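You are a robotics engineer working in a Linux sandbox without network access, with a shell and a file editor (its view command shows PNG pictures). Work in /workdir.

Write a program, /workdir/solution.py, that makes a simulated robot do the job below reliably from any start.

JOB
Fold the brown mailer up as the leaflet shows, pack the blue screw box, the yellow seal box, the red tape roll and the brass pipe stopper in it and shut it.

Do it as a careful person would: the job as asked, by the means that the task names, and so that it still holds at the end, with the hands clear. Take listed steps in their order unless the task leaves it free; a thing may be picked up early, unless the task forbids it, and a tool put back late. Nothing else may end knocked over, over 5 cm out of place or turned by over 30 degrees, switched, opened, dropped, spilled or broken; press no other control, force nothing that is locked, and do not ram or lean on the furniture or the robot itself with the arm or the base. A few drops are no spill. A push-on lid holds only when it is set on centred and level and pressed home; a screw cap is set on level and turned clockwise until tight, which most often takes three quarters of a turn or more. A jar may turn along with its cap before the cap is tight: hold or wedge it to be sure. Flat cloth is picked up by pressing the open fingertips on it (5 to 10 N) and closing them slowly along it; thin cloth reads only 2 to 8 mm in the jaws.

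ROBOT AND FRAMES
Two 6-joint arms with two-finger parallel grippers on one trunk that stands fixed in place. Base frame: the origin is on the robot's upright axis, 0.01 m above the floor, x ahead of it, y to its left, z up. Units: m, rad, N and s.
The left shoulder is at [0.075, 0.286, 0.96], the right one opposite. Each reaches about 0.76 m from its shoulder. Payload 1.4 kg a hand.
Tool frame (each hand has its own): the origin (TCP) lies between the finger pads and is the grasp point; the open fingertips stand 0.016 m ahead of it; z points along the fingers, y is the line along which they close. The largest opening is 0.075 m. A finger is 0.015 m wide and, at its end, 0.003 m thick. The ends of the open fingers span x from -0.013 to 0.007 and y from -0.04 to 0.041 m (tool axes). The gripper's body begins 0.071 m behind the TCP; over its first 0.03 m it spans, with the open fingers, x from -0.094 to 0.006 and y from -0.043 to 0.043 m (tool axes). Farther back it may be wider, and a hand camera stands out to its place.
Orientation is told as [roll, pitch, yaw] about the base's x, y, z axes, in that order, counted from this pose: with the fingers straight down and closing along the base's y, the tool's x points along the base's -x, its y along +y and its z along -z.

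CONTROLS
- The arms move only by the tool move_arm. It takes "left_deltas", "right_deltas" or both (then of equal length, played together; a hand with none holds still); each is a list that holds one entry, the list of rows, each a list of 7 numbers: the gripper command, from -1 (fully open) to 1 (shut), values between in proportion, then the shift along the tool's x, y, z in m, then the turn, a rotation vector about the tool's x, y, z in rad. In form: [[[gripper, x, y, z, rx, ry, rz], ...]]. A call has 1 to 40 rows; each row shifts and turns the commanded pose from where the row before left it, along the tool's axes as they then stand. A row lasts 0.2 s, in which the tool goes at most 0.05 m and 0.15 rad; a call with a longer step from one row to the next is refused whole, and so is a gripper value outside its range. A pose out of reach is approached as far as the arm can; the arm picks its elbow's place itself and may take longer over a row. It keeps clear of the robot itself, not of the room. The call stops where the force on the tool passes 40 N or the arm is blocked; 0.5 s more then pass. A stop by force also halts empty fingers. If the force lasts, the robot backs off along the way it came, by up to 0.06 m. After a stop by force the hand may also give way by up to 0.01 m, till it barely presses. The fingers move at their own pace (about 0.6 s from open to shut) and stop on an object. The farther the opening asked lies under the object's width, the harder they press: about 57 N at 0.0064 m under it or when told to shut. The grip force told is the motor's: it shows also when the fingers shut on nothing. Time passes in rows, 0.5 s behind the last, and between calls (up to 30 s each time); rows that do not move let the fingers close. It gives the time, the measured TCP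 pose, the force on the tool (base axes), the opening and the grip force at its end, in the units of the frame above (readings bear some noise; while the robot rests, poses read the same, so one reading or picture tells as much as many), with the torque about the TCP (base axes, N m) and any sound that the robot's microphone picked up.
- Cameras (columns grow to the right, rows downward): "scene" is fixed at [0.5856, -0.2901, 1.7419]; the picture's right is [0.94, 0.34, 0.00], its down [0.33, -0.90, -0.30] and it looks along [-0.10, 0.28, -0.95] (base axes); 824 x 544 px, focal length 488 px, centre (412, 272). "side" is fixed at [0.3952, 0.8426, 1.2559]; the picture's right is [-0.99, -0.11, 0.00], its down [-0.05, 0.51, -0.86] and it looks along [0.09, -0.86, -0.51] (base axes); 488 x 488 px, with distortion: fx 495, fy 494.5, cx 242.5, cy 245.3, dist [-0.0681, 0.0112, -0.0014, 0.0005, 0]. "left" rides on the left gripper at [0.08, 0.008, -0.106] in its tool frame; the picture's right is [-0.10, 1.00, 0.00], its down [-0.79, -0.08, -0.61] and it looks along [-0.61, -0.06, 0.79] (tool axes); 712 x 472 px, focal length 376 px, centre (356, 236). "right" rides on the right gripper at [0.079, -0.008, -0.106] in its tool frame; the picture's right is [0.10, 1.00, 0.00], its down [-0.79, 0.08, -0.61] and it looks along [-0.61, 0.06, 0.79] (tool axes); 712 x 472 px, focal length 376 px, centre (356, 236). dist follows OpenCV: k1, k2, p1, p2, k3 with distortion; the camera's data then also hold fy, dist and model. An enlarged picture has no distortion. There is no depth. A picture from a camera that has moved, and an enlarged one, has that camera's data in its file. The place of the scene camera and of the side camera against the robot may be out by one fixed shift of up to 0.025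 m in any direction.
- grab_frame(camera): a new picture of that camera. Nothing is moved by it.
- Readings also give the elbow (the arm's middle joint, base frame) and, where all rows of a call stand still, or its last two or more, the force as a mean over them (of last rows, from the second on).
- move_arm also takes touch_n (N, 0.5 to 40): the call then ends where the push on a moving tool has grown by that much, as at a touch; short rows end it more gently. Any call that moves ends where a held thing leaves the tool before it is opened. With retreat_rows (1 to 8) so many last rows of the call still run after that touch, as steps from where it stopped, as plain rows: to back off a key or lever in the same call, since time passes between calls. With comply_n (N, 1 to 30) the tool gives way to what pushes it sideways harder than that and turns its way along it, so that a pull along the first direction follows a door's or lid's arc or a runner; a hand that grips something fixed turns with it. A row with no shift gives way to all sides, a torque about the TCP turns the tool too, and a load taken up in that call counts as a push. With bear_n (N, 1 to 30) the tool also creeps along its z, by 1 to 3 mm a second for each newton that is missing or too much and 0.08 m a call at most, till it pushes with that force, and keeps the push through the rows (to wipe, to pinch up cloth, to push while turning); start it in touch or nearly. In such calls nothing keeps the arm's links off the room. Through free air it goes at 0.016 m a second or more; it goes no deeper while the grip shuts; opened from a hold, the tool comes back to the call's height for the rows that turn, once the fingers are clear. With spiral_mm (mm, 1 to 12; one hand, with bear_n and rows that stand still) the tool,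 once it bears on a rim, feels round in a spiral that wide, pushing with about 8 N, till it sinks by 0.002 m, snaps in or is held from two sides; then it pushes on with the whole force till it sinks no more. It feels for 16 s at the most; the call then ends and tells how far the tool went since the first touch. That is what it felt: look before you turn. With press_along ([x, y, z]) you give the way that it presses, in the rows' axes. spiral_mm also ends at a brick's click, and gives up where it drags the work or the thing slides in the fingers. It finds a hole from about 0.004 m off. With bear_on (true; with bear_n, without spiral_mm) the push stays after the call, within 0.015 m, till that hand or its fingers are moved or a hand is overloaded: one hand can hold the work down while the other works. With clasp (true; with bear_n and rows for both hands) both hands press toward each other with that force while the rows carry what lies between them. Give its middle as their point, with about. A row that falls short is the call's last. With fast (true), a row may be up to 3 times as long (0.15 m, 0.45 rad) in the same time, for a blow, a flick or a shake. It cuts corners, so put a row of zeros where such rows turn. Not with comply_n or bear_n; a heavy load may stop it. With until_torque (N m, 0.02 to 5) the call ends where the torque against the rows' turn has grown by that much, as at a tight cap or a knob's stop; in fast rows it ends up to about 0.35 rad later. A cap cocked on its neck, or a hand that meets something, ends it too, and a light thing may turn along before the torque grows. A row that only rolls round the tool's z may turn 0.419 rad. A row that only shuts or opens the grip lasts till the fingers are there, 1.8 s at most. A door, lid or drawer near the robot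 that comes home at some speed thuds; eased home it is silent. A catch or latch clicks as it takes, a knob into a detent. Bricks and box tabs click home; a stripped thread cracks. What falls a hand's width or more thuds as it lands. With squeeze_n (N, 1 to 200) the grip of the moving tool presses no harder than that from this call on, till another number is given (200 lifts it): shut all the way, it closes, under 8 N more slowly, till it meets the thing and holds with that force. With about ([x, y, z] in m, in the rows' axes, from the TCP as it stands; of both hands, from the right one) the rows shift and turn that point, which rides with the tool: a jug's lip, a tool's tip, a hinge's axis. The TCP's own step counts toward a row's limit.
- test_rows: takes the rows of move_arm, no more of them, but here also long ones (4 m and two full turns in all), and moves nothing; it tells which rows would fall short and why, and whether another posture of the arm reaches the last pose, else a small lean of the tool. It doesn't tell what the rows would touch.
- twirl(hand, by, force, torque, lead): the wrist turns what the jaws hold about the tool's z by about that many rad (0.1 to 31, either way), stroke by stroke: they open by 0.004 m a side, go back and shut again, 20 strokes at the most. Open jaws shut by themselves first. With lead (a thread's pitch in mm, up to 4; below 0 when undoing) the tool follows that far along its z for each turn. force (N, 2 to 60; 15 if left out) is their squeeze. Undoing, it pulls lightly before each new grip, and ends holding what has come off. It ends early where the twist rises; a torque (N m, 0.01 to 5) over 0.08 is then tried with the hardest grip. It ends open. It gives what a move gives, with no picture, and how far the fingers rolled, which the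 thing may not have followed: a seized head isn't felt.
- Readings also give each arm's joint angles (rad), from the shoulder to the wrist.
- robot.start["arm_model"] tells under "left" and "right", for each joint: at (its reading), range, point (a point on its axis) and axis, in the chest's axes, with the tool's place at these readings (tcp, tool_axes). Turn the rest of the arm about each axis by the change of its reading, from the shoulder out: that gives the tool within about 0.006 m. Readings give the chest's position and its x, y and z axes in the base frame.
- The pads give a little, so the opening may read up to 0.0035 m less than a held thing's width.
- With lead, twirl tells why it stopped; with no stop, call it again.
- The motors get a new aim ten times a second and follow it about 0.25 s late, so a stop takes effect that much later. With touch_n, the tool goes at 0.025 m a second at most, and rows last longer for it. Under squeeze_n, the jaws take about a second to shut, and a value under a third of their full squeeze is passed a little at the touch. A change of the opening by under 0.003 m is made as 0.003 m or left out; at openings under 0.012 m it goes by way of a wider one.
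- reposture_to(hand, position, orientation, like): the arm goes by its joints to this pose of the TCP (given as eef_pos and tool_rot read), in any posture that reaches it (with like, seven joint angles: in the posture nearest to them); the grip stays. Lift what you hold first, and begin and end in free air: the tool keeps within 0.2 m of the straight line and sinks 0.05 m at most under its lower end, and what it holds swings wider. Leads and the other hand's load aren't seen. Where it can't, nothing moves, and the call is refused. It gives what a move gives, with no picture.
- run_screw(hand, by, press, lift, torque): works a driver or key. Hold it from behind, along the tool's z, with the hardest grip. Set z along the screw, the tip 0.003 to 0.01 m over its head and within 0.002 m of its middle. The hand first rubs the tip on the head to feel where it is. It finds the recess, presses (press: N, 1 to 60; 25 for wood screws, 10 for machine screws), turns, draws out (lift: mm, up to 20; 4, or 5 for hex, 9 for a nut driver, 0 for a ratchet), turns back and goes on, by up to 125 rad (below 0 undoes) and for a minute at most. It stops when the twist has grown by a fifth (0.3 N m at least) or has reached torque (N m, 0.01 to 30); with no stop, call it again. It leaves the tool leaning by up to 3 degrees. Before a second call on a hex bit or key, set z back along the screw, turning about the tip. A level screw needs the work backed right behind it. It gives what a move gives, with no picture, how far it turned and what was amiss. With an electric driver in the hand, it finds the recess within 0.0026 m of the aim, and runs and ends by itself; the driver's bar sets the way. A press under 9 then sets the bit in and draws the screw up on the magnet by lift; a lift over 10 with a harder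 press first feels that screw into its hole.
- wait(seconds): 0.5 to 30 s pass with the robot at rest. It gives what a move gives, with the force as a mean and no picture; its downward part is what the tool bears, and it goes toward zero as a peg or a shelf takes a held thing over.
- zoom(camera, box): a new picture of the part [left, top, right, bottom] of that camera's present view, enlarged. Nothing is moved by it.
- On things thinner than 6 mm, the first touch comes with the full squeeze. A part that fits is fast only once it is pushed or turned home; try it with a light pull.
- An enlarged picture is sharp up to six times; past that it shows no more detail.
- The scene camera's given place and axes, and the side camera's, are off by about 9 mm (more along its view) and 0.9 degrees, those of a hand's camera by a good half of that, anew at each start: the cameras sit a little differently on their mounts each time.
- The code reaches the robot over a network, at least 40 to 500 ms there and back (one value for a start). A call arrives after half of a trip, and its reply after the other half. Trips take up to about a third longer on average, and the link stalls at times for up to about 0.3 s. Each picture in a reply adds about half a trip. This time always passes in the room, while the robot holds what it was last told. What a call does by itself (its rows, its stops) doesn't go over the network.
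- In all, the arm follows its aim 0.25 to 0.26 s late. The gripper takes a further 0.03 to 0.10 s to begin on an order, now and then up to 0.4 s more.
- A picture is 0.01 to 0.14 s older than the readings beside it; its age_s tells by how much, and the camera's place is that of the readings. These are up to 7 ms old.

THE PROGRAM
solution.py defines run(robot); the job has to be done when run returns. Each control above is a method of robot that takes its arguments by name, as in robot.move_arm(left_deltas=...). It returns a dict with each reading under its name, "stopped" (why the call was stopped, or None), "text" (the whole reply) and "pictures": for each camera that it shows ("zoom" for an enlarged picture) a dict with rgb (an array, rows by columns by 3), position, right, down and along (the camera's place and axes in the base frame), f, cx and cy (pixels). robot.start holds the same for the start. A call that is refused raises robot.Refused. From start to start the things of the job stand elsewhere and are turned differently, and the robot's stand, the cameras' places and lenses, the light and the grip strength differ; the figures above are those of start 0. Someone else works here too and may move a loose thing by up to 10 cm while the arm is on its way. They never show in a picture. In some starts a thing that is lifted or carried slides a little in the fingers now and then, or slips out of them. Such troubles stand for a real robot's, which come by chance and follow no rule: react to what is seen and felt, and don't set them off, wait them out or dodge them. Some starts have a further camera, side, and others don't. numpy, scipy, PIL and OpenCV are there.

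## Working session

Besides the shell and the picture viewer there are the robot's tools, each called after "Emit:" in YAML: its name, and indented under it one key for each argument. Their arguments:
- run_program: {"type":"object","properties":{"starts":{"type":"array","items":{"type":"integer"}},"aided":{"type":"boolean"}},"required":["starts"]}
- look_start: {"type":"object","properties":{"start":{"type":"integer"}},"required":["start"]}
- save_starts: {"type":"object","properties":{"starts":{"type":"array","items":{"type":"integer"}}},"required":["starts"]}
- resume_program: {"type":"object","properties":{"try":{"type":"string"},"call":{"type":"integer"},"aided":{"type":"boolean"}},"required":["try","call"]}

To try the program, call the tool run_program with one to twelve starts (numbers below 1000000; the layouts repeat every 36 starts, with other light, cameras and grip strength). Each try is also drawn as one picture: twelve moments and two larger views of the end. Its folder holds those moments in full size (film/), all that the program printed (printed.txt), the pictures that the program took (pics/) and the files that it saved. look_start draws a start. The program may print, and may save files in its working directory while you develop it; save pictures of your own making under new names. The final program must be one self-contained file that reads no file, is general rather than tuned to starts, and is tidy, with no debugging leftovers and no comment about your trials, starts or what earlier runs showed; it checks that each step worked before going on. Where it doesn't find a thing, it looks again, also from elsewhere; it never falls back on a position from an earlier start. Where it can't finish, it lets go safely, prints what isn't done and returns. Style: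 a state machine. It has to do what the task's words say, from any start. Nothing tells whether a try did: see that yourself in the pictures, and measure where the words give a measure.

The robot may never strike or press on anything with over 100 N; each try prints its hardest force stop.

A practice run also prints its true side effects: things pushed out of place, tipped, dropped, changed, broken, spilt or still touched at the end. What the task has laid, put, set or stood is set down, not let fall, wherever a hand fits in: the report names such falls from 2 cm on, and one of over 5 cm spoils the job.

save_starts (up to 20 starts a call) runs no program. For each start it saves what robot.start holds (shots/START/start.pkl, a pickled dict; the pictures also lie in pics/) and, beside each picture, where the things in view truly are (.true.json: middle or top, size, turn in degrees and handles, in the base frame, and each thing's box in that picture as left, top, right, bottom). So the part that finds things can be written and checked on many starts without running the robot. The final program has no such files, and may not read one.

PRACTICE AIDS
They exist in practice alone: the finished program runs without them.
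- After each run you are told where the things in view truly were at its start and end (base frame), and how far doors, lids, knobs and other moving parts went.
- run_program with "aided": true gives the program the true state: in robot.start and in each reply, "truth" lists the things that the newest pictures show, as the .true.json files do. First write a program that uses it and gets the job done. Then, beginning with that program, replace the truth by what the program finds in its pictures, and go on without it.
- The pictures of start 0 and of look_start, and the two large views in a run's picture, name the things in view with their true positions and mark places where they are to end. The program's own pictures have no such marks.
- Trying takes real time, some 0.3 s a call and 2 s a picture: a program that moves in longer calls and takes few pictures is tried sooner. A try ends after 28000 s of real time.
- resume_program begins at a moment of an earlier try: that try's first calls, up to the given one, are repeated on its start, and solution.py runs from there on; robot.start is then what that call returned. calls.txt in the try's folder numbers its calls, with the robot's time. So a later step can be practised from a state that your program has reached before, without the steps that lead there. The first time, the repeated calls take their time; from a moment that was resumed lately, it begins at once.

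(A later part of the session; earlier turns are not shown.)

Emit:
run_program:
  starts: [1030,1031,1032,1033,1034,1035,1036,1037,1038,1039]

```text
start 1030: the program ran to its end; ended at 1446 s after 484 calls; force stops 0; side effects: none; picture: runs/153_start1030/film.png
truly, at the start (base frame, m): brown mailer middle [0.379, 0.079, 0.745], turned -75.0 degrees; blue screw box middle [0.622, -0.189, 0.755], turned -82.0 degrees; brown mailer inside top [0.383, 0.08, 0.746], turned -75.0 degrees; yellow seal box middle [0.675, -0.124, 0.755], turned -82.0 degrees; red tape roll middle [0.553, -0.129, 0.755], turned -86.0 degrees; brass pipe stopper middle [0.55, -0.204, 0.757], turned -86.0 degrees; brown mailer front wall middle [0.293, 0.056, 0.745], turned to 0.0 degrees (shut 90.0, open 0.0); brown mailer left front ear middle [0.264, 0.167, 0.745], turned to -0.0 degrees (shut 90.0, open 0.0); brown mailer left outer wall middle [0.345, 0.2, 0.745], turned to -0.0 degrees (shut 90.0, open 0.0); brown mailer left wall top middle [0.336, 0.235, 0.745], turned to 0.0 degrees (shut 90.0, open 0.0); brown mailer back wall middle [0.465, 0.103, 0.745], turned to -0.0 degrees (shut 90.0, open 0.0); brown mailer left back ear middle [0.433, 0.213, 0.745], turned to 0.0 degrees (shut 90.0, open 0.0); brown mailer left inner wall middle [0.327, 0.269, 0.745], turned to 0.0 degrees (shut 90.0, open 0.0); brown mailer right inner wall middle [0.431, -0.111, 0.745], turned to 0.0 degrees (shut 90.0, open 0.0); brown mailer right front ear middle [0.325, -0.055, 0.745], turned to -0.0 degrees (shut 90.0, open 0.0); brown mailer right wall top middle [0.422, -0.077, 0.745], turned to 0.0 degrees (shut 90.0, open 0.0)
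truly, at the end (base frame, m): brown mailer middle [0.359, 0.049, 0.745], turned -97.0 degrees; blue screw box middle [0.387, 0.091, 0.754], turned 171.0 degrees; brown mailer inside top [0.362, 0.049, 0.746], turned -97.0 degrees; yellow seal box middle [0.385, 0.016, 0.754], turned -96.0 degrees; red tape roll middle [0.334, 0.02, 0.754], turned -161.0 degrees; brass pipe stopper middle [0.335, 0.1, 0.756], turned -68.0 degrees; brown mailer left front ear middle [0.338, 0.143, 0.776], turned to 89.5 degrees (shut 90.0, open 0.0); brown mailer left wall top middle [0.37, 0.139, 0.81], turned to 91.4 degrees (shut 90.0, open 0.0); brown mailer left outer wall middle [0.37, 0.142, 0.777], turned to 89.6 degrees (shut 90.0, open 0.0); brown mailer left inner wall middle [0.369, 0.135, 0.778], turned to 88.0 degrees (shut 90.0, open 0.0); brown mailer left lid wing middle [0.369, 0.125, 0.784], turned to 103.2 degrees (shut 90.0, open 0.0); brown mailer left back ear middle [0.4, 0.135, 0.775], turned to 89.5 degrees (shut 90.0, open 0.0); brown mailer front wall middle [0.302, 0.056, 0.777], turned to 89.2 degrees (shut 90.0, open 0.0); brown mailer tuck flap middle [0.305, 0.056, 0.776], turned to 88.3 degrees (shut 90.0, open 0.0); brown mailer lid middle [0.359, 0.049, 0.807], turned to 91.3 degrees (shut 90.0, open 0.0)
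truly, parts that move: brown mailer front wall turns from 90 (shut) to 0 (open) degrees: 0 at the start, 0 to 147 on the way, 89.2 at the end; brown mailer left front ear turns from 90 (shut) to 0 (open) degrees: -0 at the start, -24.7 to 159.5 on the way, 89.5 at the end; brown mailer left outer wall turns from 90 (shut) to 0 (open) degrees: -0 at the start, -0.1 to 90.4 on the way, 89.6 at the end; brown mailer left wall top turns from 90 (shut) to 0 (open) degrees: 0 at the start, -3.4 to 92.7 on the way, 91.4 at the end; brown mailer back wall turns from 90 (shut) to 0 (open) degrees: -0 at the start, -0.2 to 91.2 on the way, 91.1 at the end; brown mailer left back ear turns from 90 (shut) to 0 (open) degrees: 0 at the start, 0 to 164.1 on the way, 89.5 at the end; brown mailer left inner wall turns from 90 (shut) to 0 (open) degrees: 0 at the start, 0 to 138.6 on the way, 88 at the end; brown mailer right inner wall turns from 90 (shut) to 0 (open) degrees: 0 at the start, 0 to 131.2 on the way, 90.3 at the end
The mailer is folded, packed and shut.

start 1031: the program ran to its end; ended at 1501 s after 490 calls; force stops 0; side effects: none; picture: runs/153_start1031/film.png
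truly, at the start (base frame, m): brown mailer middle [0.334, 0.185, 0.754], turned -73.0 degrees; blue screw box middle [0.65, -0.122, 0.765], turned -59.0 degrees; brown mailer inside top [0.337, 0.186, 0.756], turned -73.0 degrees; yellow seal box middle [0.672, -0.04, 0.765], turned -59.0 degrees; red tape roll middle [0.563, -0.095, 0.765], turned -63.0 degrees; brass pipe stopper middle [0.59, -0.164, 0.767], turned -63.0 degrees; brown mailer front wall middle [0.249, 0.159, 0.754], turned to 0.0 degrees (shut 90.0, open 0.0); brown mailer right front ear middle [0.283, 0.049, 0.754], turned to -0.0 degrees (shut 90.0, open 0.0); brown mailer right outer wall middle [0.37, 0.064, 0.754], turned to -0.0 degrees (shut 90.0, open 0.0); brown mailer back wall middle [0.419, 0.211, 0.754], turned to -0.0 degrees (shut 90.0, open 0.0); brown mailer left front ear middle [0.216, 0.269, 0.754], turned to -0.0 degrees (shut 90.0, open 0.0); brown mailer right wall top middle [0.381, 0.03, 0.754], turned to 0.0 degrees (shut 90.0, open 0.0); brown mailer left outer wall middle [0.297, 0.305, 0.754], turned to -0.0 degrees (shut 90.0, open 0.0); brown mailer right back ear middle [0.451, 0.1, 0.754], turned to 0.0 degrees (shut 90.0, open 0.0); brown mailer right inner wall middle [0.391, -0.004, 0.754], turned to 0.0 degrees (shut 90.0, open 0.0); brown mailer left wall top middle [0.287, 0.34, 0.754], turned to 0.0 degrees (shut 90.0, open 0.0)
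truly, at the end (base frame, m): brown mailer middle [0.364, 0.037, 0.754], turned -97.0 degrees; blue screw box middle [0.392, 0.076, 0.764], turned -7.0 degrees; yellow seal box middle [0.386, -0.008, 0.764], turned -4.0 degrees; red tape roll middle [0.344, 0.039, 0.764], turned -42.0 degrees; brass pipe stopper middle [0.336, -0.009, 0.766], turned -9.0 degrees; brown mailer left wall top middle [0.375, 0.126, 0.819], turned to 89.3 degrees (shut 90.0, open 0.0); brown mailer left outer wall middle [0.376, 0.13, 0.787], turned to 89.6 degrees (shut 90.0, open 0.0); brown mailer right wall top middle [0.352, -0.053, 0.819], turned to 89.8 degrees (shut 90.0, open 0.0); brown mailer left inner wall middle [0.375, 0.123, 0.787], turned to 90.1 degrees (shut 90.0, open 0.0); brown mailer left lid wing middle [0.375, 0.113, 0.794], turned to 103.2 degrees (shut 90.0, open 0.0); brown mailer right outer wall middle [0.352, -0.056, 0.787], turned to 89.6 degrees (shut 90.0, open 0.0); brown mailer right inner wall middle [0.353, -0.049, 0.787], turned to 89.6 degrees (shut 90.0, open 0.0); brown mailer right lid wing middle [0.355, -0.04, 0.793], turned to 102.0 degrees (shut 90.0, open 0.0); brown mailer front wall middle [0.307, 0.044, 0.786], turned to 89.2 degrees (shut 90.0, open 0.0); brown mailer tuck flap middle [0.31, 0.044, 0.786], turned to 88.3 degrees (shut 90.0, open 0.0)
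truly, parts that move: brown mailer front wall turns from 90 (shut) to 0 (open) degrees: 0 at the start, 0 to 147.3 on the way, 89.2 at the end; brown mailer right front ear turns from 90 (shut) to 0 (open) degrees: -0 at the start, -27.3 to 158.8 on the way, 89.5 at the end; brown mailer right outer wall turns from 90 (shut) to 0 (open) degrees: -0 at the start, -0.1 to 90.5 on the way, 89.6 at the end; brown mailer back wall turns from 90 (shut) to 0 (open) degrees: -0 at the start, -0.1 to 91.2 on the way, 91.1 at the end; brown mailer left front ear turns from 90 (shut) to 0 (open) degrees: -0 at the start, -25.5 to 159.1 on the way, 89.5 at the end; brown mailer right wall top turns from 90 (shut) to 0 (open) degrees: 0 at the start, -3 to 92.1 on the way, 89.8 at the end; brown mailer left outer wall turns from 90 (shut) to 0 (open) degrees: -0 at the start, -0.1 to 90.4 on the way, 89.6 at the end; brown mailer right back ear turns from 90 (shut) to 0 (open) degrees: 0 at the start, 0 to 169 on the way, 89.5 at the end
The mailer is folded, packed and shut.

start 1032: the program ran to its end; ended at 1672 s after 484 calls; force stops 0; side effects: none; picture: runs/153_start1032/film.png
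truly, at the start (base frame, m): brown mailer middle [0.334, 0.247, 0.751], turned -66.0 degrees; blue screw box middle [0.651, 0.08, 0.761], turned 143.0 degrees; brown mailer inside top [0.337, 0.248, 0.752], turned -66.0 degrees; yellow seal box middle [0.661, -0.003, 0.761], turned 143.0 degrees; red tape roll middle [0.742, 0.088, 0.761], turned 139.0 degrees; brass pipe stopper middle [0.691, 0.142, 0.763], turned 139.0 degrees; brown mailer front wall middle [0.253, 0.211, 0.751], turned to 0.0 degrees (shut 90.0, open 0.0); brown mailer left outer wall middle [0.282, 0.362, 0.751], turned to -0.0 degrees (shut 90.0, open 0.0); brown mailer left front ear middle [0.207, 0.316, 0.751], turned to -0.0 degrees (shut 90.0, open 0.0); brown mailer left wall top middle [0.268, 0.395, 0.751], turned to 0.0 degrees (shut 90.0, open 0.0); brown mailer back wall middle [0.415, 0.283, 0.751], turned to -0.0 degrees (shut 90.0, open 0.0); brown mailer left back ear middle [0.367, 0.387, 0.751], turned to 0.0 degrees (shut 90.0, open 0.0); brown mailer left inner wall middle [0.253, 0.427, 0.751], turned to 0.0 degrees (shut 90.0, open 0.0); brown mailer right front ear middle [0.3, 0.106, 0.751], turned to -0.0 degrees (shut 90.0, open 0.0); brown mailer right outer wall middle [0.385, 0.132, 0.751], turned to -0.0 degrees (shut 90.0, open 0.0); brown mailer right back ear middle [0.46, 0.177, 0.751], turned to 0.0 degrees (shut 90.0, open 0.0)
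truly, at the end (base frame, m): brown mailer middle [0.381, 0.055, 0.751], turned -99.0 degrees; blue screw box middle [0.41, 0.1, 0.76], turned 172.0 degrees; brown mailer inside top [0.385, 0.054, 0.752], turned -99.0 degrees; yellow seal box middle [0.4, 0.016, 0.76], turned 176.0 degrees; red tape roll middle [0.365, 0.062, 0.76], turned 145.0 degrees; brass pipe stopper middle [0.35, 0.012, 0.762], turned 171.0 degrees; brown mailer left front ear middle [0.365, 0.149, 0.782], turned to 89.5 degrees (shut 90.0, open 0.0); brown mailer left wall top middle [0.396, 0.144, 0.816], turned to 89.8 degrees (shut 90.0, open 0.0); brown mailer left outer wall middle [0.397, 0.147, 0.783], turned to 89.6 degrees (shut 90.0, open 0.0); brown mailer left inner wall middle [0.396, 0.14, 0.784], turned to 89.6 degrees (shut 90.0, open 0.0); brown mailer left lid wing middle [0.395, 0.13, 0.79], turned to 103.2 degrees (shut 90.0, open 0.0); brown mailer left back ear middle [0.427, 0.139, 0.781], turned to 89.5 degrees (shut 90.0, open 0.0); brown mailer front wall middle [0.325, 0.064, 0.783], turned to 89.4 degrees (shut 90.0, open 0.0); brown mailer tuck flap middle [0.328, 0.064, 0.782], turned to 88.2 degrees (shut 90.0, open 0.0); brown mailer lid middle [0.382, 0.055, 0.813], turned to 91.4 degrees (shut 90.0, open 0.0); brown mailer right wall top middle [0.367, -0.034, 0.816], turned to 90.1 degrees (shut 90.0, open 0.0)
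truly, parts that move: brown mailer front wall turns from 90 (shut) to 0 (open) degrees: 0 at the start, 0 to 146.8 on the way, 89.4 at the end; brown mailer left outer wall turns from 90 (shut) to 0 (open) degrees: -0 at the start, -0.1 to 90.5 on the way, 89.6 at the end; brown mailer left front ear turns from 90 (shut) to 0 (open) degrees: -0 at the start, -24.2 to 159.8 on the way, 89.5 at the end; brown mailer left wall top turns from 90 (shut) to 0 (open) degrees: 0 at the start, -3.3 to 91.8 on the way, 89.8 at the end; brown mailer back wall turns from 90 (shut) to 0 (open) degrees: -0 at the start, -0.2 to 91 on the way, 91 at the end; brown mailer left back ear turns from 90 (shut) to 0 (open) degrees: 0 at the start, 0 to 161.1 on the way, 89.5 at the end; brown mailer left inner wall turns from 90 (shut) to 0 (open) degrees: 0 at the start, 0 to 137.7 on the way, 89.6 at the end; brown mailer right front ear turns from 90 (shut) to 0 (open) degrees: -0 at the start, -24.2 to 159.4 on the way, 89.5 at the end
The mailer is folded, packed and shut.

start 1033: the program ran to its end; ended at 1825 s after 513 calls; force stops 1, the hardest at 40 N; side effects: none; picture: runs/153_start1033/film.png
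truly, at the start (base frame, m): brown mailer middle [0.296, 0.097, 0.75], turned -51.0 degrees; blue screw box middle [0.569, -0.167, 0.76], turned 151.0 degrees; brown mailer inside top [0.299, 0.1, 0.751], turned -51.0 degrees; yellow seal box middle [0.59, -0.249, 0.76], turned 151.0 degrees; red tape roll middle [0.658, -0.148, 0.76], turned 147.0 degrees; brass pipe stopper middle [0.6, -0.1, 0.762], turned 147.0 degrees; brown mailer back wall middle [0.366, 0.153, 0.75], turned to -0.0 degrees (shut 90.0, open 0.0); brown mailer front wall middle [0.227, 0.042, 0.75], turned to 0.0 degrees (shut 90.0, open 0.0); brown mailer right outer wall middle [0.375, -0.001, 0.75], turned to -0.0 degrees (shut 90.0, open 0.0); brown mailer right back ear middle [0.436, 0.062, 0.75], turned to 0.0 degrees (shut 90.0, open 0.0); brown mailer left outer wall middle [0.218, 0.196, 0.75], turned to -0.0 degrees (shut 90.0, open 0.0); brown mailer left back ear middle [0.293, 0.242, 0.75], turned to 0.0 degrees (shut 90.0, open 0.0); brown mailer lid middle [0.434, 0.207, 0.75], turned to -0.0 degrees (shut 90.0, open 0.0); brown mailer right front ear middle [0.299, -0.047, 0.75], turned to -0.0 degrees (shut 90.0, open 0.0); brown mailer right wall top middle [0.397, -0.029, 0.75], turned to 0.0 degrees (shut 90.0, open 0.0); brown mailer left front ear middle [0.156, 0.133, 0.75], turned to -0.0 degrees (shut 90.0, open 0.0)
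truly, at the end (base frame, m): brown mailer middle [0.353, 0.045, 0.75], turned -100.0 degrees; blue screw box middle [0.385, 0.086, 0.759], turned 170.0 degrees; brown mailer inside top [0.357, 0.044, 0.751], turned -100.0 degrees; yellow seal box middle [0.373, 0.002, 0.759], turned 171.0 degrees; red tape roll middle [0.344, 0.051, 0.759], turned 123.0 degrees; brass pipe stopper middle [0.329, 0.004, 0.761], turned 111.0 degrees; brown mailer left front ear middle [0.337, 0.139, 0.781], turned to 89.5 degrees (shut 90.0, open 0.0); brown mailer left wall top middle [0.368, 0.134, 0.815], turned to 90.4 degrees (shut 90.0, open 0.0); brown mailer left outer wall middle [0.369, 0.137, 0.783], turned to 89.6 degrees (shut 90.0, open 0.0); brown mailer left inner wall middle [0.368, 0.13, 0.783], turned to 89.0 degrees (shut 90.0, open 0.0); brown mailer left lid wing middle [0.367, 0.12, 0.789], turned to 103.2 degrees (shut 90.0, open 0.0); brown mailer left back ear middle [0.399, 0.128, 0.781], turned to 89.5 degrees (shut 90.0, open 0.0); brown mailer front wall middle [0.297, 0.054, 0.782], turned to 89.3 degrees (shut 90.0, open 0.0); brown mailer tuck flap middle [0.3, 0.054, 0.781], turned to 88.3 degrees (shut 90.0, open 0.0); brown mailer lid middle [0.353, 0.045, 0.813], turned to 91.3 degrees (shut 90.0, open 0.0); brown mailer right wall top middle [0.338, -0.044, 0.815], turned to 89.0 degrees (shut 90.0, open 0.0)
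truly, parts that move: brown mailer back wall turns from 90 (shut) to 0 (open) degrees: -0 at the start, -0.2 to 91.1 on the way, 91.1 at the end; brown mailer front wall turns from 90 (shut) to 0 (open) degrees: 0 at the start, 0 to 147.8 on the way, 89.3 at the end; brown mailer right outer wall turns from 90 (shut) to 0 (open) degrees: -0 at the start, -0.1 to 90.5 on the way, 89.6 at the end; brown mailer right back ear turns from 90 (shut) to 0 (open) degrees: 0 at the start, 0 to 163.9 on the way, 89.5 at the end; brown mailer left outer wall turns from 90 (shut) to 0 (open) degrees: -0 at the start, -0.3 to 90.4 on the way, 89.6 at the end; brown mailer left back ear turns from 90 (shut) to 0 (open) degrees: 0 at the start, 0 to 170.6 on the way, 89.5 at the end; brown mailer lid turns from 90 (shut) to 0 (open) degrees: -0 at the start, -1.4 to 91.4 on the way, 91.3 at the end; brown mailer right front ear turns from 90 (shut) to 0 (open) degrees: -0 at the start, -27.4 to 159.7 on the way, 89.5 at the end
Setback in lift_edges: stopped in row 12 (left hand): the force on the tool passed its limit at 40 N (the readings are from after the stop); the commanded pose is now the measured one
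The mailer is folded, packed and shut.

start 1034: the program ran to its end; ended at 1641 s after 522 calls; force stops 0; side effects: none; picture: runs/153_start1034/film.png
truly, at the start (base frame, m): brown mailer middle [0.312, 0.154, 0.752], turned -12.0 degrees; blue screw box middle [0.633, -0.058, 0.762], turned 122.0 degrees; brown mailer inside top [0.313, 0.158, 0.753], turned -12.0 degrees; yellow seal box middle [0.611, -0.139, 0.762], turned 122.0 degrees; red tape roll middle [0.72, -0.085, 0.762], turned 118.0 degrees; brass pipe stopper middle [0.693, -0.015, 0.764], turned 118.0 degrees; brown mailer front wall middle [0.294, 0.068, 0.752], turned to 0.0 degrees (shut 90.0, open 0.0); brown mailer right front ear middle [0.407, 0.045, 0.752], turned to -0.0 degrees (shut 90.0, open 0.0); brown mailer right outer wall middle [0.436, 0.128, 0.752], turned to -0.0 degrees (shut 90.0, open 0.0); brown mailer back wall middle [0.331, 0.242, 0.752], turned to -0.0 degrees (shut 90.0, open 0.0); brown mailer left front ear middle [0.182, 0.092, 0.752], turned to -0.0 degrees (shut 90.0, open 0.0); brown mailer left outer wall middle [0.189, 0.18, 0.752], turned to -0.0 degrees (shut 90.0, open 0.0); brown mailer right wall top middle [0.471, 0.121, 0.752], turned to 0.0 degrees (shut 90.0, open 0.0); brown mailer right back ear middle [0.443, 0.216, 0.752], turned to 0.0 degrees (shut 90.0, open 0.0); brown mailer left wall top middle [0.154, 0.188, 0.752], turned to 0.0 degrees (shut 90.0, open 0.0); brown mailer left back ear middle [0.218, 0.264, 0.752], turned to 0.0 degrees (shut 90.0, open 0.0)
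truly, at the end (base frame, m): brown mailer middle [0.369, 0.043, 0.752], turned -96.0 degrees; blue screw box middle [0.391, 0.088, 0.761], turned 175.0 degrees; yellow seal box middle [0.388, 0.003, 0.761], turned 177.0 degrees; red tape roll middle [0.348, 0.047, 0.761], turned 129.0 degrees; brass pipe stopper middle [0.336, -0.003, 0.763], turned 113.0 degrees; brown mailer left front ear middle [0.347, 0.136, 0.783], turned to 89.5 degrees (shut 90.0, open 0.0); brown mailer left wall top middle [0.379, 0.132, 0.817], turned to 89.2 degrees (shut 90.0, open 0.0); brown mailer left outer wall middle [0.379, 0.136, 0.784], turned to 89.6 degrees (shut 90.0, open 0.0); brown mailer left inner wall middle [0.379, 0.129, 0.785], turned to 90.2 degrees (shut 90.0, open 0.0); brown mailer left lid wing middle [0.379, 0.119, 0.791], turned to 103.2 degrees (shut 90.0, open 0.0); brown mailer left back ear middle [0.41, 0.129, 0.782], turned to 89.5 degrees (shut 90.0, open 0.0); brown mailer right wall top middle [0.359, -0.047, 0.817], turned to 89.1 degrees (shut 90.0, open 0.0); brown mailer right front ear middle [0.328, -0.043, 0.783], turned to 89.5 degrees (shut 90.0, open 0.0); brown mailer front wall middle [0.313, 0.049, 0.784], turned to 89.3 degrees (shut 90.0, open 0.0); brown mailer tuck flap middle [0.316, 0.049, 0.783], turned to 88.2 degrees (shut 90.0, open 0.0); brown mailer right outer wall middle [0.359, -0.05, 0.784], turned to 89.6 degrees (shut 90.0, open 0.0)
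truly, parts that move: brown mailer front wall turns from 90 (shut) to 0 (open) degrees: 0 at the start, 0 to 146.5 on the way, 89.3 at the end; brown mailer right front ear turns from 90 (shut) to 0 (open) degrees: -0 at the start, -23.4 to 159.9 on the way, 89.5 at the end; brown mailer right outer wall turns from 90 (shut) to 0 (open) degrees: -0 at the start, -0.1 to 90.4 on the way, 89.6 at the end; brown mailer back wall turns from 90 (shut) to 0 (open) degrees: -0 at the start, -0.1 to 91.1 on the way, 91.1 at the end; brown mailer left front ear turns from 90 (shut) to 0 (open) degrees: -0 at the start, -23.4 to 159.2 on the way, 89.5 at the end; brown mailer left outer wall turns from 90 (shut) to 0 (open) degrees: -0 at the start, -0.1 to 90.5 on the way, 89.6 at the end; brown mailer right wall top turns from 90 (shut) to 0 (open) degrees: 0 at the start, -3.1 to 91.5 on the way, 89.1 at the end; brown mailer right back ear turns from 90 (shut) to 0 (open) degrees: 0 at the start, 0 to 171.6 on the way, 89.5 at the end
The mailer is folded, packed and shut.

start 1035: the program ran to its end; ended at 1532 s after 487 calls; force stops 1, the hardest at 40 N; side effects: none; picture: runs/153_start1035/film.png
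truly, at the start (base frame, m): brown mailer middle [0.438, -0.1, 0.753], turned -70.0 degrees; blue screw box middle [0.472, -0.546, 0.763], turned -106.0 degrees; brown mailer inside top [0.442, -0.098, 0.754], turned -70.0 degrees; yellow seal box middle [0.546, -0.508, 0.763], turned -106.0 degrees; red tape roll middle [0.433, -0.464, 0.763], turned -110.0 degrees; brass pipe stopper middle [0.4, -0.531, 0.765], turned -110.0 degrees; brown mailer left front ear middle [0.316, -0.022, 0.753], turned to -0.0 degrees (shut 90.0, open 0.0); brown mailer left wall top middle [0.382, 0.052, 0.753], turned to 0.0 degrees (shut 90.0, open 0.0); brown mailer left outer wall middle [0.394, 0.018, 0.753], turned to -0.0 degrees (shut 90.0, open 0.0); brown mailer left inner wall middle [0.37, 0.085, 0.753], turned to 0.0 degrees (shut 90.0, open 0.0); brown mailer front wall middle [0.355, -0.131, 0.753], turned to 0.0 degrees (shut 90.0, open 0.0); brown mailer left back ear middle [0.48, 0.038, 0.753], turned to 0.0 degrees (shut 90.0, open 0.0); brown mailer back wall middle [0.522, -0.069, 0.753], turned to -0.0 degrees (shut 90.0, open 0.0); brown mailer right front ear middle [0.396, -0.238, 0.753], turned to -0.0 degrees (shut 90.0, open 0.0); brown mailer left lid wing middle [0.567, 0.061, 0.753], turned to 0.0 degrees (shut 90.0, open 0.0); brown mailer right outer wall middle [0.482, -0.218, 0.753], turned to -0.0 degrees (shut 90.0, open 0.0)
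truly, at the end (base frame, m): brown mailer middle [0.366, 0.047, 0.753], turned -98.0 degrees; blue screw box middle [0.39, 0.086, 0.762], turned -8.0 degrees; brown mailer inside top [0.37, 0.047, 0.754], turned -98.0 degrees; yellow seal box middle [0.395, 0.012, 0.762], turned -99.0 degrees; red tape roll middle [0.341, 0.015, 0.762], turned -39.0 degrees; brass pipe stopper middle [0.341, 0.096, 0.764], turned -67.0 degrees; brown mailer left front ear middle [0.347, 0.141, 0.784], turned to 89.5 degrees (shut 90.0, open 0.0); brown mailer left wall top middle [0.378, 0.137, 0.818], turned to 91.2 degrees (shut 90.0, open 0.0); brown mailer left outer wall middle [0.379, 0.14, 0.785], turned to 89.6 degrees (shut 90.0, open 0.0); brown mailer left inner wall middle [0.378, 0.133, 0.785], turned to 88.1 degrees (shut 90.0, open 0.0); brown mailer left lid wing middle [0.378, 0.123, 0.792], turned to 103.2 degrees (shut 90.0, open 0.0); brown mailer left back ear middle [0.409, 0.133, 0.783], turned to 89.5 degrees (shut 90.0, open 0.0); brown mailer front wall middle [0.31, 0.055, 0.785], turned to 89.3 degrees (shut 90.0, open 0.0); green order tray middle [0.492, -0.515, 0.762], turned -110.0 degrees; brown mailer tuck flap middle [0.313, 0.054, 0.784], turned to 88.3 degrees (shut 90.0, open 0.0); brown mailer lid middle [0.367, 0.047, 0.815], turned to 91.3 degrees (shut 90.0, open 0.0)
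truly, parts that move: brown mailer left front ear turns from 90 (shut) to 0 (open) degrees: -0 at the start, -24.4 to 159.2 on the way, 89.5 at the end; brown mailer left wall top turns from 90 (shut) to 0 (open) degrees: 0 at the start, -3.3 to 92.6 on the way, 91.2 at the end; brown mailer left outer wall turns from 90 (shut) to 0 (open) degrees: -0 at the start, -0.1 to 90.4 on the way, 89.6 at the end; brown mailer left inner wall turns from 90 (shut) to 0 (open) degrees: 0 at the start, 0 to 137.9 on the way, 88.1 at the end; brown mailer front wall turns from 90 (shut) to 0 (open) degrees: 0 at the start, 0 to 146.8 on the way, 89.3 at the end; brown mailer left back ear turns from 90 (shut) to 0 (open) degrees: 0 at the start, 0 to 166.3 on the way, 89.5 at the end; brown mailer back wall turns from 90 (shut) to 0 (open) degrees: -0 at the start, -0.2 to 91.1 on the way, 91.1 at the end; brown mailer right front ear turns from 90 (shut) to 0 (open) degrees: -0 at the start, -24.4 to 159.6 on the way, 89.5 at the end
Setback in lift_edges: stopped in row 2 (left hand): the force on the tool passed its limit at 40 N (the readings are from after the stop); the commanded pose is now the measured one
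The mailer is folded, packed and shut.

start 1036: the program ran to its end; ended at 1776 s after 534 calls; force stops 0; side effects: order tray was pushed out of place; picture: runs/153_start1036/film.png
truly, at the start (base frame, m): brown mailer middle [0.338, 0.215, 0.761], turned -26.0 degrees; blue screw box middle [0.598, -0.052, 0.771], turned -145.0 degrees; brown mailer inside top [0.34, 0.219, 0.762], turned -26.0 degrees; yellow seal box middle [0.68, -0.069, 0.771], turned -145.0 degrees; red tape roll middle [0.619, 0.037, 0.771], turned -149.0 degrees; brass pipe stopper middle [0.551, 0.005, 0.773], turned -149.0 degrees; brown mailer front wall middle [0.3, 0.135, 0.761], turned to 0.0 degrees (shut 90.0, open 0.0); brown mailer back wall middle [0.377, 0.295, 0.761], turned to -0.0 degrees (shut 90.0, open 0.0); brown mailer right outer wall middle [0.452, 0.161, 0.761], turned to -0.0 degrees (shut 90.0, open 0.0); brown mailer left outer wall middle [0.225, 0.27, 0.761], turned to -0.0 degrees (shut 90.0, open 0.0); brown mailer right front ear middle [0.404, 0.086, 0.761], turned to -0.0 degrees (shut 90.0, open 0.0); brown mailer left front ear middle [0.197, 0.186, 0.761], turned to -0.0 degrees (shut 90.0, open 0.0); brown mailer right back ear middle [0.48, 0.244, 0.761], turned to 0.0 degrees (shut 90.0, open 0.0); brown mailer left back ear middle [0.273, 0.344, 0.761], turned to 0.0 degrees (shut 90.0, open 0.0); brown mailer right wall top middle [0.484, 0.145, 0.761], turned to 0.0 degrees (shut 90.0, open 0.0); brown mailer left wall top middle [0.192, 0.285, 0.761], turned to 0.0 degrees (shut 90.0, open 0.0)
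truly, at the end (base frame, m): brown mailer middle [0.375, 0.073, 0.761], turned -99.0 degrees; blue screw box middle [0.404, 0.115, 0.77], turned 173.0 degrees; brown mailer inside top [0.379, 0.073, 0.762], turned -99.0 degrees; yellow seal box middle [0.395, 0.03, 0.77], turned 172.0 degrees; red tape roll middle [0.359, 0.081, 0.77], turned 146.0 degrees; brass pipe stopper middle [0.345, 0.033, 0.772], turned -128.0 degrees; brown mailer left front ear middle [0.357, 0.167, 0.792], turned to 89.5 degrees (shut 90.0, open 0.0); brown mailer left wall top middle [0.388, 0.162, 0.826], turned to 90.5 degrees (shut 90.0, open 0.0); brown mailer left outer wall middle [0.389, 0.166, 0.794], turned to 89.6 degrees (shut 90.0, open 0.0); brown mailer left inner wall middle [0.388, 0.159, 0.794], turned to 88.9 degrees (shut 90.0, open 0.0); brown mailer left lid wing middle [0.387, 0.149, 0.8], turned to 103.2 degrees (shut 90.0, open 0.0); brown mailer left back ear middle [0.419, 0.158, 0.792], turned to 89.5 degrees (shut 90.0, open 0.0); brown mailer front wall middle [0.319, 0.082, 0.793], turned to 89.4 degrees (shut 90.0, open 0.0); brown mailer tuck flap middle [0.321, 0.081, 0.792], turned to 88.2 degrees (shut 90.0, open 0.0); brown mailer lid middle [0.375, 0.073, 0.824], turned to 91.4 degrees (shut 90.0, open 0.0)
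truly, parts that move: brown mailer front wall turns from 90 (shut) to 0 (open) degrees: 0 at the start, 0 to 147 on the way, 89.4 at the end; brown mailer back wall turns from 90 (shut) to 0 (open) degrees: -0 at the start, -0.2 to 91 on the way, 91 at the end; brown mailer right outer wall turns from 90 (shut) to 0 (open) degrees: -0 at the start, -0.2 to 90.5 on the way, 89.6 at the end; brown mailer left outer wall turns from 90 (shut) to 0 (open) degrees: -0 at the start, -0.1 to 90.4 on the way, 89.6 at the end; brown mailer right front ear turns from 90 (shut) to 0 (open) degrees: -0 at the start, -24.6 to 159.5 on the way, 89.5 at the end; brown mailer left front ear turns from 90 (shut) to 0 (open) degrees: -0 at the start, -24.6 to 158.9 on the way, 89.5 at the end; brown mailer right back ear turns from 90 (shut) to 0 (open) degrees: 0 at the start, 0 to 155.1 on the way, 89.5 at the end; brown mailer left back ear turns from 90 (shut) to 0 (open) degrees: 0 at the start, 0 to 158.2 on the way, 89.5 at the end
The mailer is folded, packed and shut.

start 1037: the program ran to its end; ended at 1694 s after 500 calls; force stops 0; side effects: none; picture: runs/153_start1037/film.png
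truly, at the start (base frame, m): brown mailer middle [0.365, 0.048, 0.748], turned -21.0 degrees; blue screw box middle [0.683, -0.183, 0.759], turned 4.0 degrees; brown mailer inside top [0.367, 0.052, 0.75], turned -21.0 degrees; yellow seal box middle [0.621, -0.127, 0.759], turned 4.0 degrees; red tape roll middle [0.619, -0.249, 0.759], turned 0.0 degrees; brass pipe stopper middle [0.693, -0.256, 0.761], turned 0.0 degrees; brown mailer left outer wall middle [0.248, 0.094, 0.748], turned to -0.0 degrees (shut 90.0, open 0.0); brown mailer left back ear middle [0.29, 0.171, 0.748], turned to 0.0 degrees (shut 90.0, open 0.0); brown mailer back wall middle [0.398, 0.131, 0.748], turned to -0.0 degrees (shut 90.0, open 0.0); brown mailer left wall top middle [0.215, 0.107, 0.748], turned to 0.0 degrees (shut 90.0, open 0.0); brown mailer left front ear middle [0.226, 0.008, 0.748], turned to -0.0 degrees (shut 90.0, open 0.0); brown mailer front wall middle [0.333, -0.035, 0.748], turned to 0.0 degrees (shut 90.0, open 0.0); brown mailer left inner wall middle [0.182, 0.119, 0.748], turned to 0.0 degrees (shut 90.0, open 0.0); brown mailer left lid wing middle [0.331, 0.251, 0.748], turned to 0.0 degrees (shut 90.0, open 0.0); brown mailer lid middle [0.429, 0.212, 0.748], turned to -0.0 degrees (shut 90.0, open 0.0); brown mailer right back ear middle [0.504, 0.088, 0.748], turned to 0.0 degrees (shut 90.0, open 0.0)
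truly, at the end (base frame, m): brown mailer middle [0.362, 0.041, 0.748], turned -96.0 degrees; blue screw box middle [0.388, 0.085, 0.758], turned -6.0 degrees; brown mailer inside top [0.366, 0.04, 0.75], turned -96.0 degrees; yellow seal box middle [0.385, -0.001, 0.758], turned -5.0 degrees; red tape roll middle [0.344, 0.048, 0.758], turned -47.0 degrees; brass pipe stopper middle [0.339, -0.001, 0.76], turned -6.0 degrees; brown mailer left front ear middle [0.339, 0.134, 0.78], turned to 89.5 degrees (shut 90.0, open 0.0); brown mailer left wall top middle [0.371, 0.131, 0.814], turned to 90.2 degrees (shut 90.0, open 0.0); brown mailer left outer wall middle [0.371, 0.134, 0.781], turned to 89.6 degrees (shut 90.0, open 0.0); brown mailer left inner wall middle [0.371, 0.127, 0.782], turned to 89.2 degrees (shut 90.0, open 0.0); brown mailer left lid wing middle [0.371, 0.117, 0.788], turned to 103.2 degrees (shut 90.0, open 0.0); brown mailer left back ear middle [0.402, 0.127, 0.779], turned to 89.5 degrees (shut 90.0, open 0.0); brown mailer front wall middle [0.305, 0.047, 0.781], turned to 89.4 degrees (shut 90.0, open 0.0); brown mailer tuck flap middle [0.308, 0.046, 0.78], turned to 88.1 degrees (shut 90.0, open 0.0); brown mailer lid middle [0.362, 0.041, 0.811], turned to 91.5 degrees (shut 90.0, open 0.0); brown mailer right wall top middle [0.352, -0.049, 0.813], turned to 90.5 degrees (shut 90.0, open 0.0)
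truly, parts that move: brown mailer left outer wall turns from 90 (shut) to 0 (open) degrees: -0 at the start, -0.1 to 90.4 on the way, 89.6 at the end; brown mailer left back ear turns from 90 (shut) to 0 (open) degrees: 0 at the start, 0 to 162.6 on the way, 89.5 at the end; brown mailer back wall turns from 90 (shut) to 0 (open) degrees: -0 at the start, -0.2 to 90.9 on the way, 90.9 at the end; brown mailer left wall top turns from 90 (shut) to 0 (open) degrees: 0 at the start, -3.6 to 91.6 on the way, 90.2 at the end; brown mailer left front ear turns from 90 (shut) to 0 (open) degrees: -0 at the start, -22.9 to 158.7 on the way, 89.5 at the end; brown mailer front wall turns from 90 (shut) to 0 (open) degrees: 0 at the start, 0 to 146.3 on the way, 89.4 at the end; brown mailer left inner wall turns from 90 (shut) to 0 (open) degrees: 0 at the start, 0 to 139.1 on the way, 89.2 at the end; brown mailer left lid wing turns from 90 (shut) to 0 (open) degrees: 0 at the start, 0 to 172 on the way, 103.2 at the end
The mailer is folded, packed and shut.

start 1038: the program ran to its end; ended at 1870 s after 620 calls; force stops 0; side effects: none; picture: runs/153_start1038/film.png
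truly, at the start (base frame, m): brown mailer middle [0.319, 0.12, 0.757], turned -70.0 degrees; blue screw box middle [0.576, -0.108, 0.768], turned -114.0 degrees; brown mailer inside top [0.322, 0.121, 0.759], turned -70.0 degrees; yellow seal box middle [0.656, -0.08, 0.768], turned -114.0 degrees; red tape roll middle [0.549, -0.021, 0.768], turned -118.0 degrees; brass pipe stopper middle [0.507, -0.082, 0.77], turned -118.0 degrees; brown mailer front wall middle [0.235, 0.09, 0.757], turned to 0.0 degrees (shut 90.0, open 0.0); brown mailer left outer wall middle [0.275, 0.238, 0.757], turned to -0.0 degrees (shut 90.0, open 0.0); brown mailer right inner wall middle [0.386, -0.065, 0.757], turned to 0.0 degrees (shut 90.0, open 0.0); brown mailer back wall middle [0.402, 0.15, 0.757], turned to -0.0 degrees (shut 90.0, open 0.0); brown mailer left front ear middle [0.197, 0.198, 0.757], turned to -0.0 degrees (shut 90.0, open 0.0); brown mailer right front ear middle [0.276, -0.018, 0.757], turned to -0.0 degrees (shut 90.0, open 0.0); brown mailer right wall top middle [0.374, -0.032, 0.757], turned to 0.0 degrees (shut 90.0, open 0.0); brown mailer left back ear middle [0.362, 0.258, 0.757], turned to 0.0 degrees (shut 90.0, open 0.0); brown mailer left wall top middle [0.263, 0.272, 0.757], turned to 0.0 degrees (shut 90.0, open 0.0); brown mailer right outer wall middle [0.362, 0.002, 0.757], turned to -0.0 degrees (shut 90.0, open 0.0)
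truly, at the end (base frame, m): brown mailer middle [0.371, 0.042, 0.757], turned -98.0 degrees; blue screw box middle [0.398, 0.087, 0.767], turned 172.0 degrees; brown mailer inside top [0.375, 0.042, 0.759], turned -98.0 degrees; yellow seal box middle [0.392, 0.0, 0.767], turned 173.0 degrees; red tape roll middle [0.35, 0.052, 0.767], turned -143.0 degrees; brass pipe stopper middle [0.342, 0.002, 0.769], turned 173.0 degrees; brown mailer left front ear middle [0.351, 0.136, 0.789], turned to 89.5 degrees (shut 90.0, open 0.0); brown mailer left wall top middle [0.383, 0.132, 0.822], turned to 90.5 degrees (shut 90.0, open 0.0); brown mailer left outer wall middle [0.383, 0.135, 0.79], turned to 89.6 degrees (shut 90.0, open 0.0); brown mailer left inner wall middle [0.382, 0.128, 0.79], turned to 88.9 degrees (shut 90.0, open 0.0); brown mailer left lid wing middle [0.382, 0.118, 0.797], turned to 103.2 degrees (shut 90.0, open 0.0); brown mailer front wall middle [0.315, 0.05, 0.79], turned to 89.4 degrees (shut 90.0, open 0.0); brown mailer tuck flap middle [0.318, 0.05, 0.789], turned to 88.1 degrees (shut 90.0, open 0.0); brown mailer right wall top middle [0.359, -0.047, 0.822], turned to 89.0 degrees (shut 90.0, open 0.0)
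truly, parts that move: brown mailer front wall turns from 90 (shut) to 0 (open) degrees: 0 at the start, 0 to 146.4 on the way, 89.4 at the end; brown mailer left outer wall turns from 90 (shut) to 0 (open) degrees: -0 at the start, -0.1 to 90.4 on the way, 89.6 at the end; brown mailer right inner wall turns from 90 (shut) to 0 (open) degrees: 0 at the start, 0 to 128.7 on the way, 90.3 at the end; brown mailer back wall turns from 90 (shut) to 0 (open) degrees: -0 at the start, -0.1 to 91 on the way, 91 at the end; brown mailer left front ear turns from 90 (shut) to 0 (open) degrees: -0 at the start, -22.9 to 160.7 on the way, 89.5 at the end; brown mailer right front ear turns from 90 (shut) to 0 (open) degrees: -0 at the start, -22.9 to 159 on the way, 89.5 at the end; brown mailer right wall top turns from 90 (shut) to 0 (open) degrees: 0 at the start, -2.9 to 90.6 on the way, 89 at the end; brown mailer left back ear turns from 90 (shut) to 0 (open) degrees: 0 at the start, 0 to 157.8 on the way, 89.5 at the end
Setback in return_tray: the tray did not come along
The mailer is folded, packed and shut.

start 1039: the program ran to its end; ended at 1649 s after 487 calls; force stops 0; side effects: none; picture: runs/153_start1039/film.png
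truly, at the start (base frame, m): brown mailer middle [0.38, 0.208, 0.759], turned -88.0 degrees; blue screw box middle [0.632, -0.174, 0.769], turned 30.0 degrees; brown mailer inside top [0.384, 0.208, 0.76], turned -88.0 degrees; yellow seal box middle [0.551, -0.15, 0.769], turned 30.0 degrees; red tape roll middle [0.603, -0.26, 0.769], turned 26.0 degrees; brass pipe stopper middle [0.673, -0.235, 0.771], turned 26.0 degrees; brown mailer right front ear middle [0.296, 0.09, 0.759], turned to -0.0 degrees (shut 90.0, open 0.0); brown mailer front wall middle [0.292, 0.205, 0.759], turned to 0.0 degrees (shut 90.0, open 0.0); brown mailer right outer wall middle [0.384, 0.082, 0.759], turned to -0.0 degrees (shut 90.0, open 0.0); brown mailer right wall top middle [0.385, 0.046, 0.759], turned to 0.0 degrees (shut 90.0, open 0.0); brown mailer right inner wall middle [0.387, 0.011, 0.759], turned to 0.0 degrees (shut 90.0, open 0.0); brown mailer left front ear middle [0.289, 0.32, 0.759], turned to -0.0 degrees (shut 90.0, open 0.0); brown mailer right back ear middle [0.472, 0.096, 0.759], turned to 0.0 degrees (shut 90.0, open 0.0); brown mailer back wall middle [0.469, 0.211, 0.759], turned to -0.0 degrees (shut 90.0, open 0.0); brown mailer left outer wall middle [0.376, 0.334, 0.759], turned to -0.0 degrees (shut 90.0, open 0.0); brown mailer left wall top middle [0.375, 0.37, 0.759], turned to 0.0 degrees (shut 90.0, open 0.0)
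truly, at the end (base frame, m): brown mailer middle [0.36, 0.045, 0.759], turned -98.0 degrees; blue screw box middle [0.388, 0.082, 0.768], turned -8.0 degrees; brown mailer inside top [0.364, 0.044, 0.76], turned -98.0 degrees; yellow seal box middle [0.376, 0.0, 0.768], turned -8.0 degrees; red tape roll middle [0.34, 0.051, 0.768], turned 30.0 degrees; brass pipe stopper middle [0.331, 0.0, 0.77], turned -9.0 degrees; brown mailer left front ear middle [0.342, 0.139, 0.79], turned to 89.5 degrees (shut 90.0, open 0.0); brown mailer left wall top middle [0.373, 0.134, 0.824], turned to 90.0 degrees (shut 90.0, open 0.0); brown mailer left outer wall middle [0.373, 0.138, 0.792], turned to 89.6 degrees (shut 90.0, open 0.0); brown mailer left inner wall middle [0.372, 0.13, 0.792], turned to 89.4 degrees (shut 90.0, open 0.0); brown mailer left lid wing middle [0.372, 0.121, 0.798], turned to 103.2 degrees (shut 90.0, open 0.0); brown mailer left back ear middle [0.403, 0.13, 0.79], turned to 89.5 degrees (shut 90.0, open 0.0); brown mailer front wall middle [0.304, 0.053, 0.791], turned to 89.3 degrees (shut 90.0, open 0.0); brown mailer tuck flap middle [0.307, 0.053, 0.79], turned to 88.3 degrees (shut 90.0, open 0.0); brown mailer right wall top middle [0.348, -0.044, 0.824], turned to 88.0 degrees (shut 90.0, open 0.0); brown mailer lid middle [0.361, 0.045, 0.822], turned to 91.3 degrees (shut 90.0, open 0.0)
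truly, parts that move: brown mailer right front ear turns from 90 (shut) to 0 (open) degrees: -0 at the start, -23.6 to 159.9 on the way, 89.5 at the end; brown mailer front wall turns from 90 (shut) to 0 (open) degrees: 0 at the start, 0 to 146.6 on the way, 89.3 at the end; brown mailer right outer wall turns from 90 (shut) to 0 (open) degrees: -0 at the start, -0.1 to 90.5 on the way, 89.6 at the end; brown mailer right wall top turns from 90 (shut) to 0 (open) degrees: 0 at the start, -3.3 to 90.3 on the way, 88 at the end; brown mailer right inner wall turns from 90 (shut) to 0 (open) degrees: 0 at the start, 0 to 131.7 on the way, 91.3 at the end; brown mailer left front ear turns from 90 (shut) to 0 (open) degrees: -0 at the start, -23.6 to 159.5 on the way, 89.5 at the end; brown mailer right back ear turns from 90 (shut) to 0 (open) degrees: 0 at the start, 0 to 163.5 on the way, 89.5 at the end; brown mailer back wall turns from 90 (shut) to 0 (open) degrees: -0 at the start, -0.2 to 91.1 on the way, 91.1 at the end
The mailer is folded, packed and shut.
```

```bash
cd /workdir && cmp solution.py final_v19.py && wc -l solution.py && ls runs | tail -15 && ls runs/153_start1036 && cat runs/153_start1036/printed.txt | tail -40
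```

```text
2445 solution.py
152_start1025
152_start1026
152_start1027
152_start1028
152_start1029
153_start1030
153_start1031
153_start1032
153_start1033
153_start1034
153_start1035
153_start1036
153_start1037
153_start1038
153_start1039
calls.txt
film
film.png
pics
printed.txt
solution.py
The mailer is folded, packed and shut.
```

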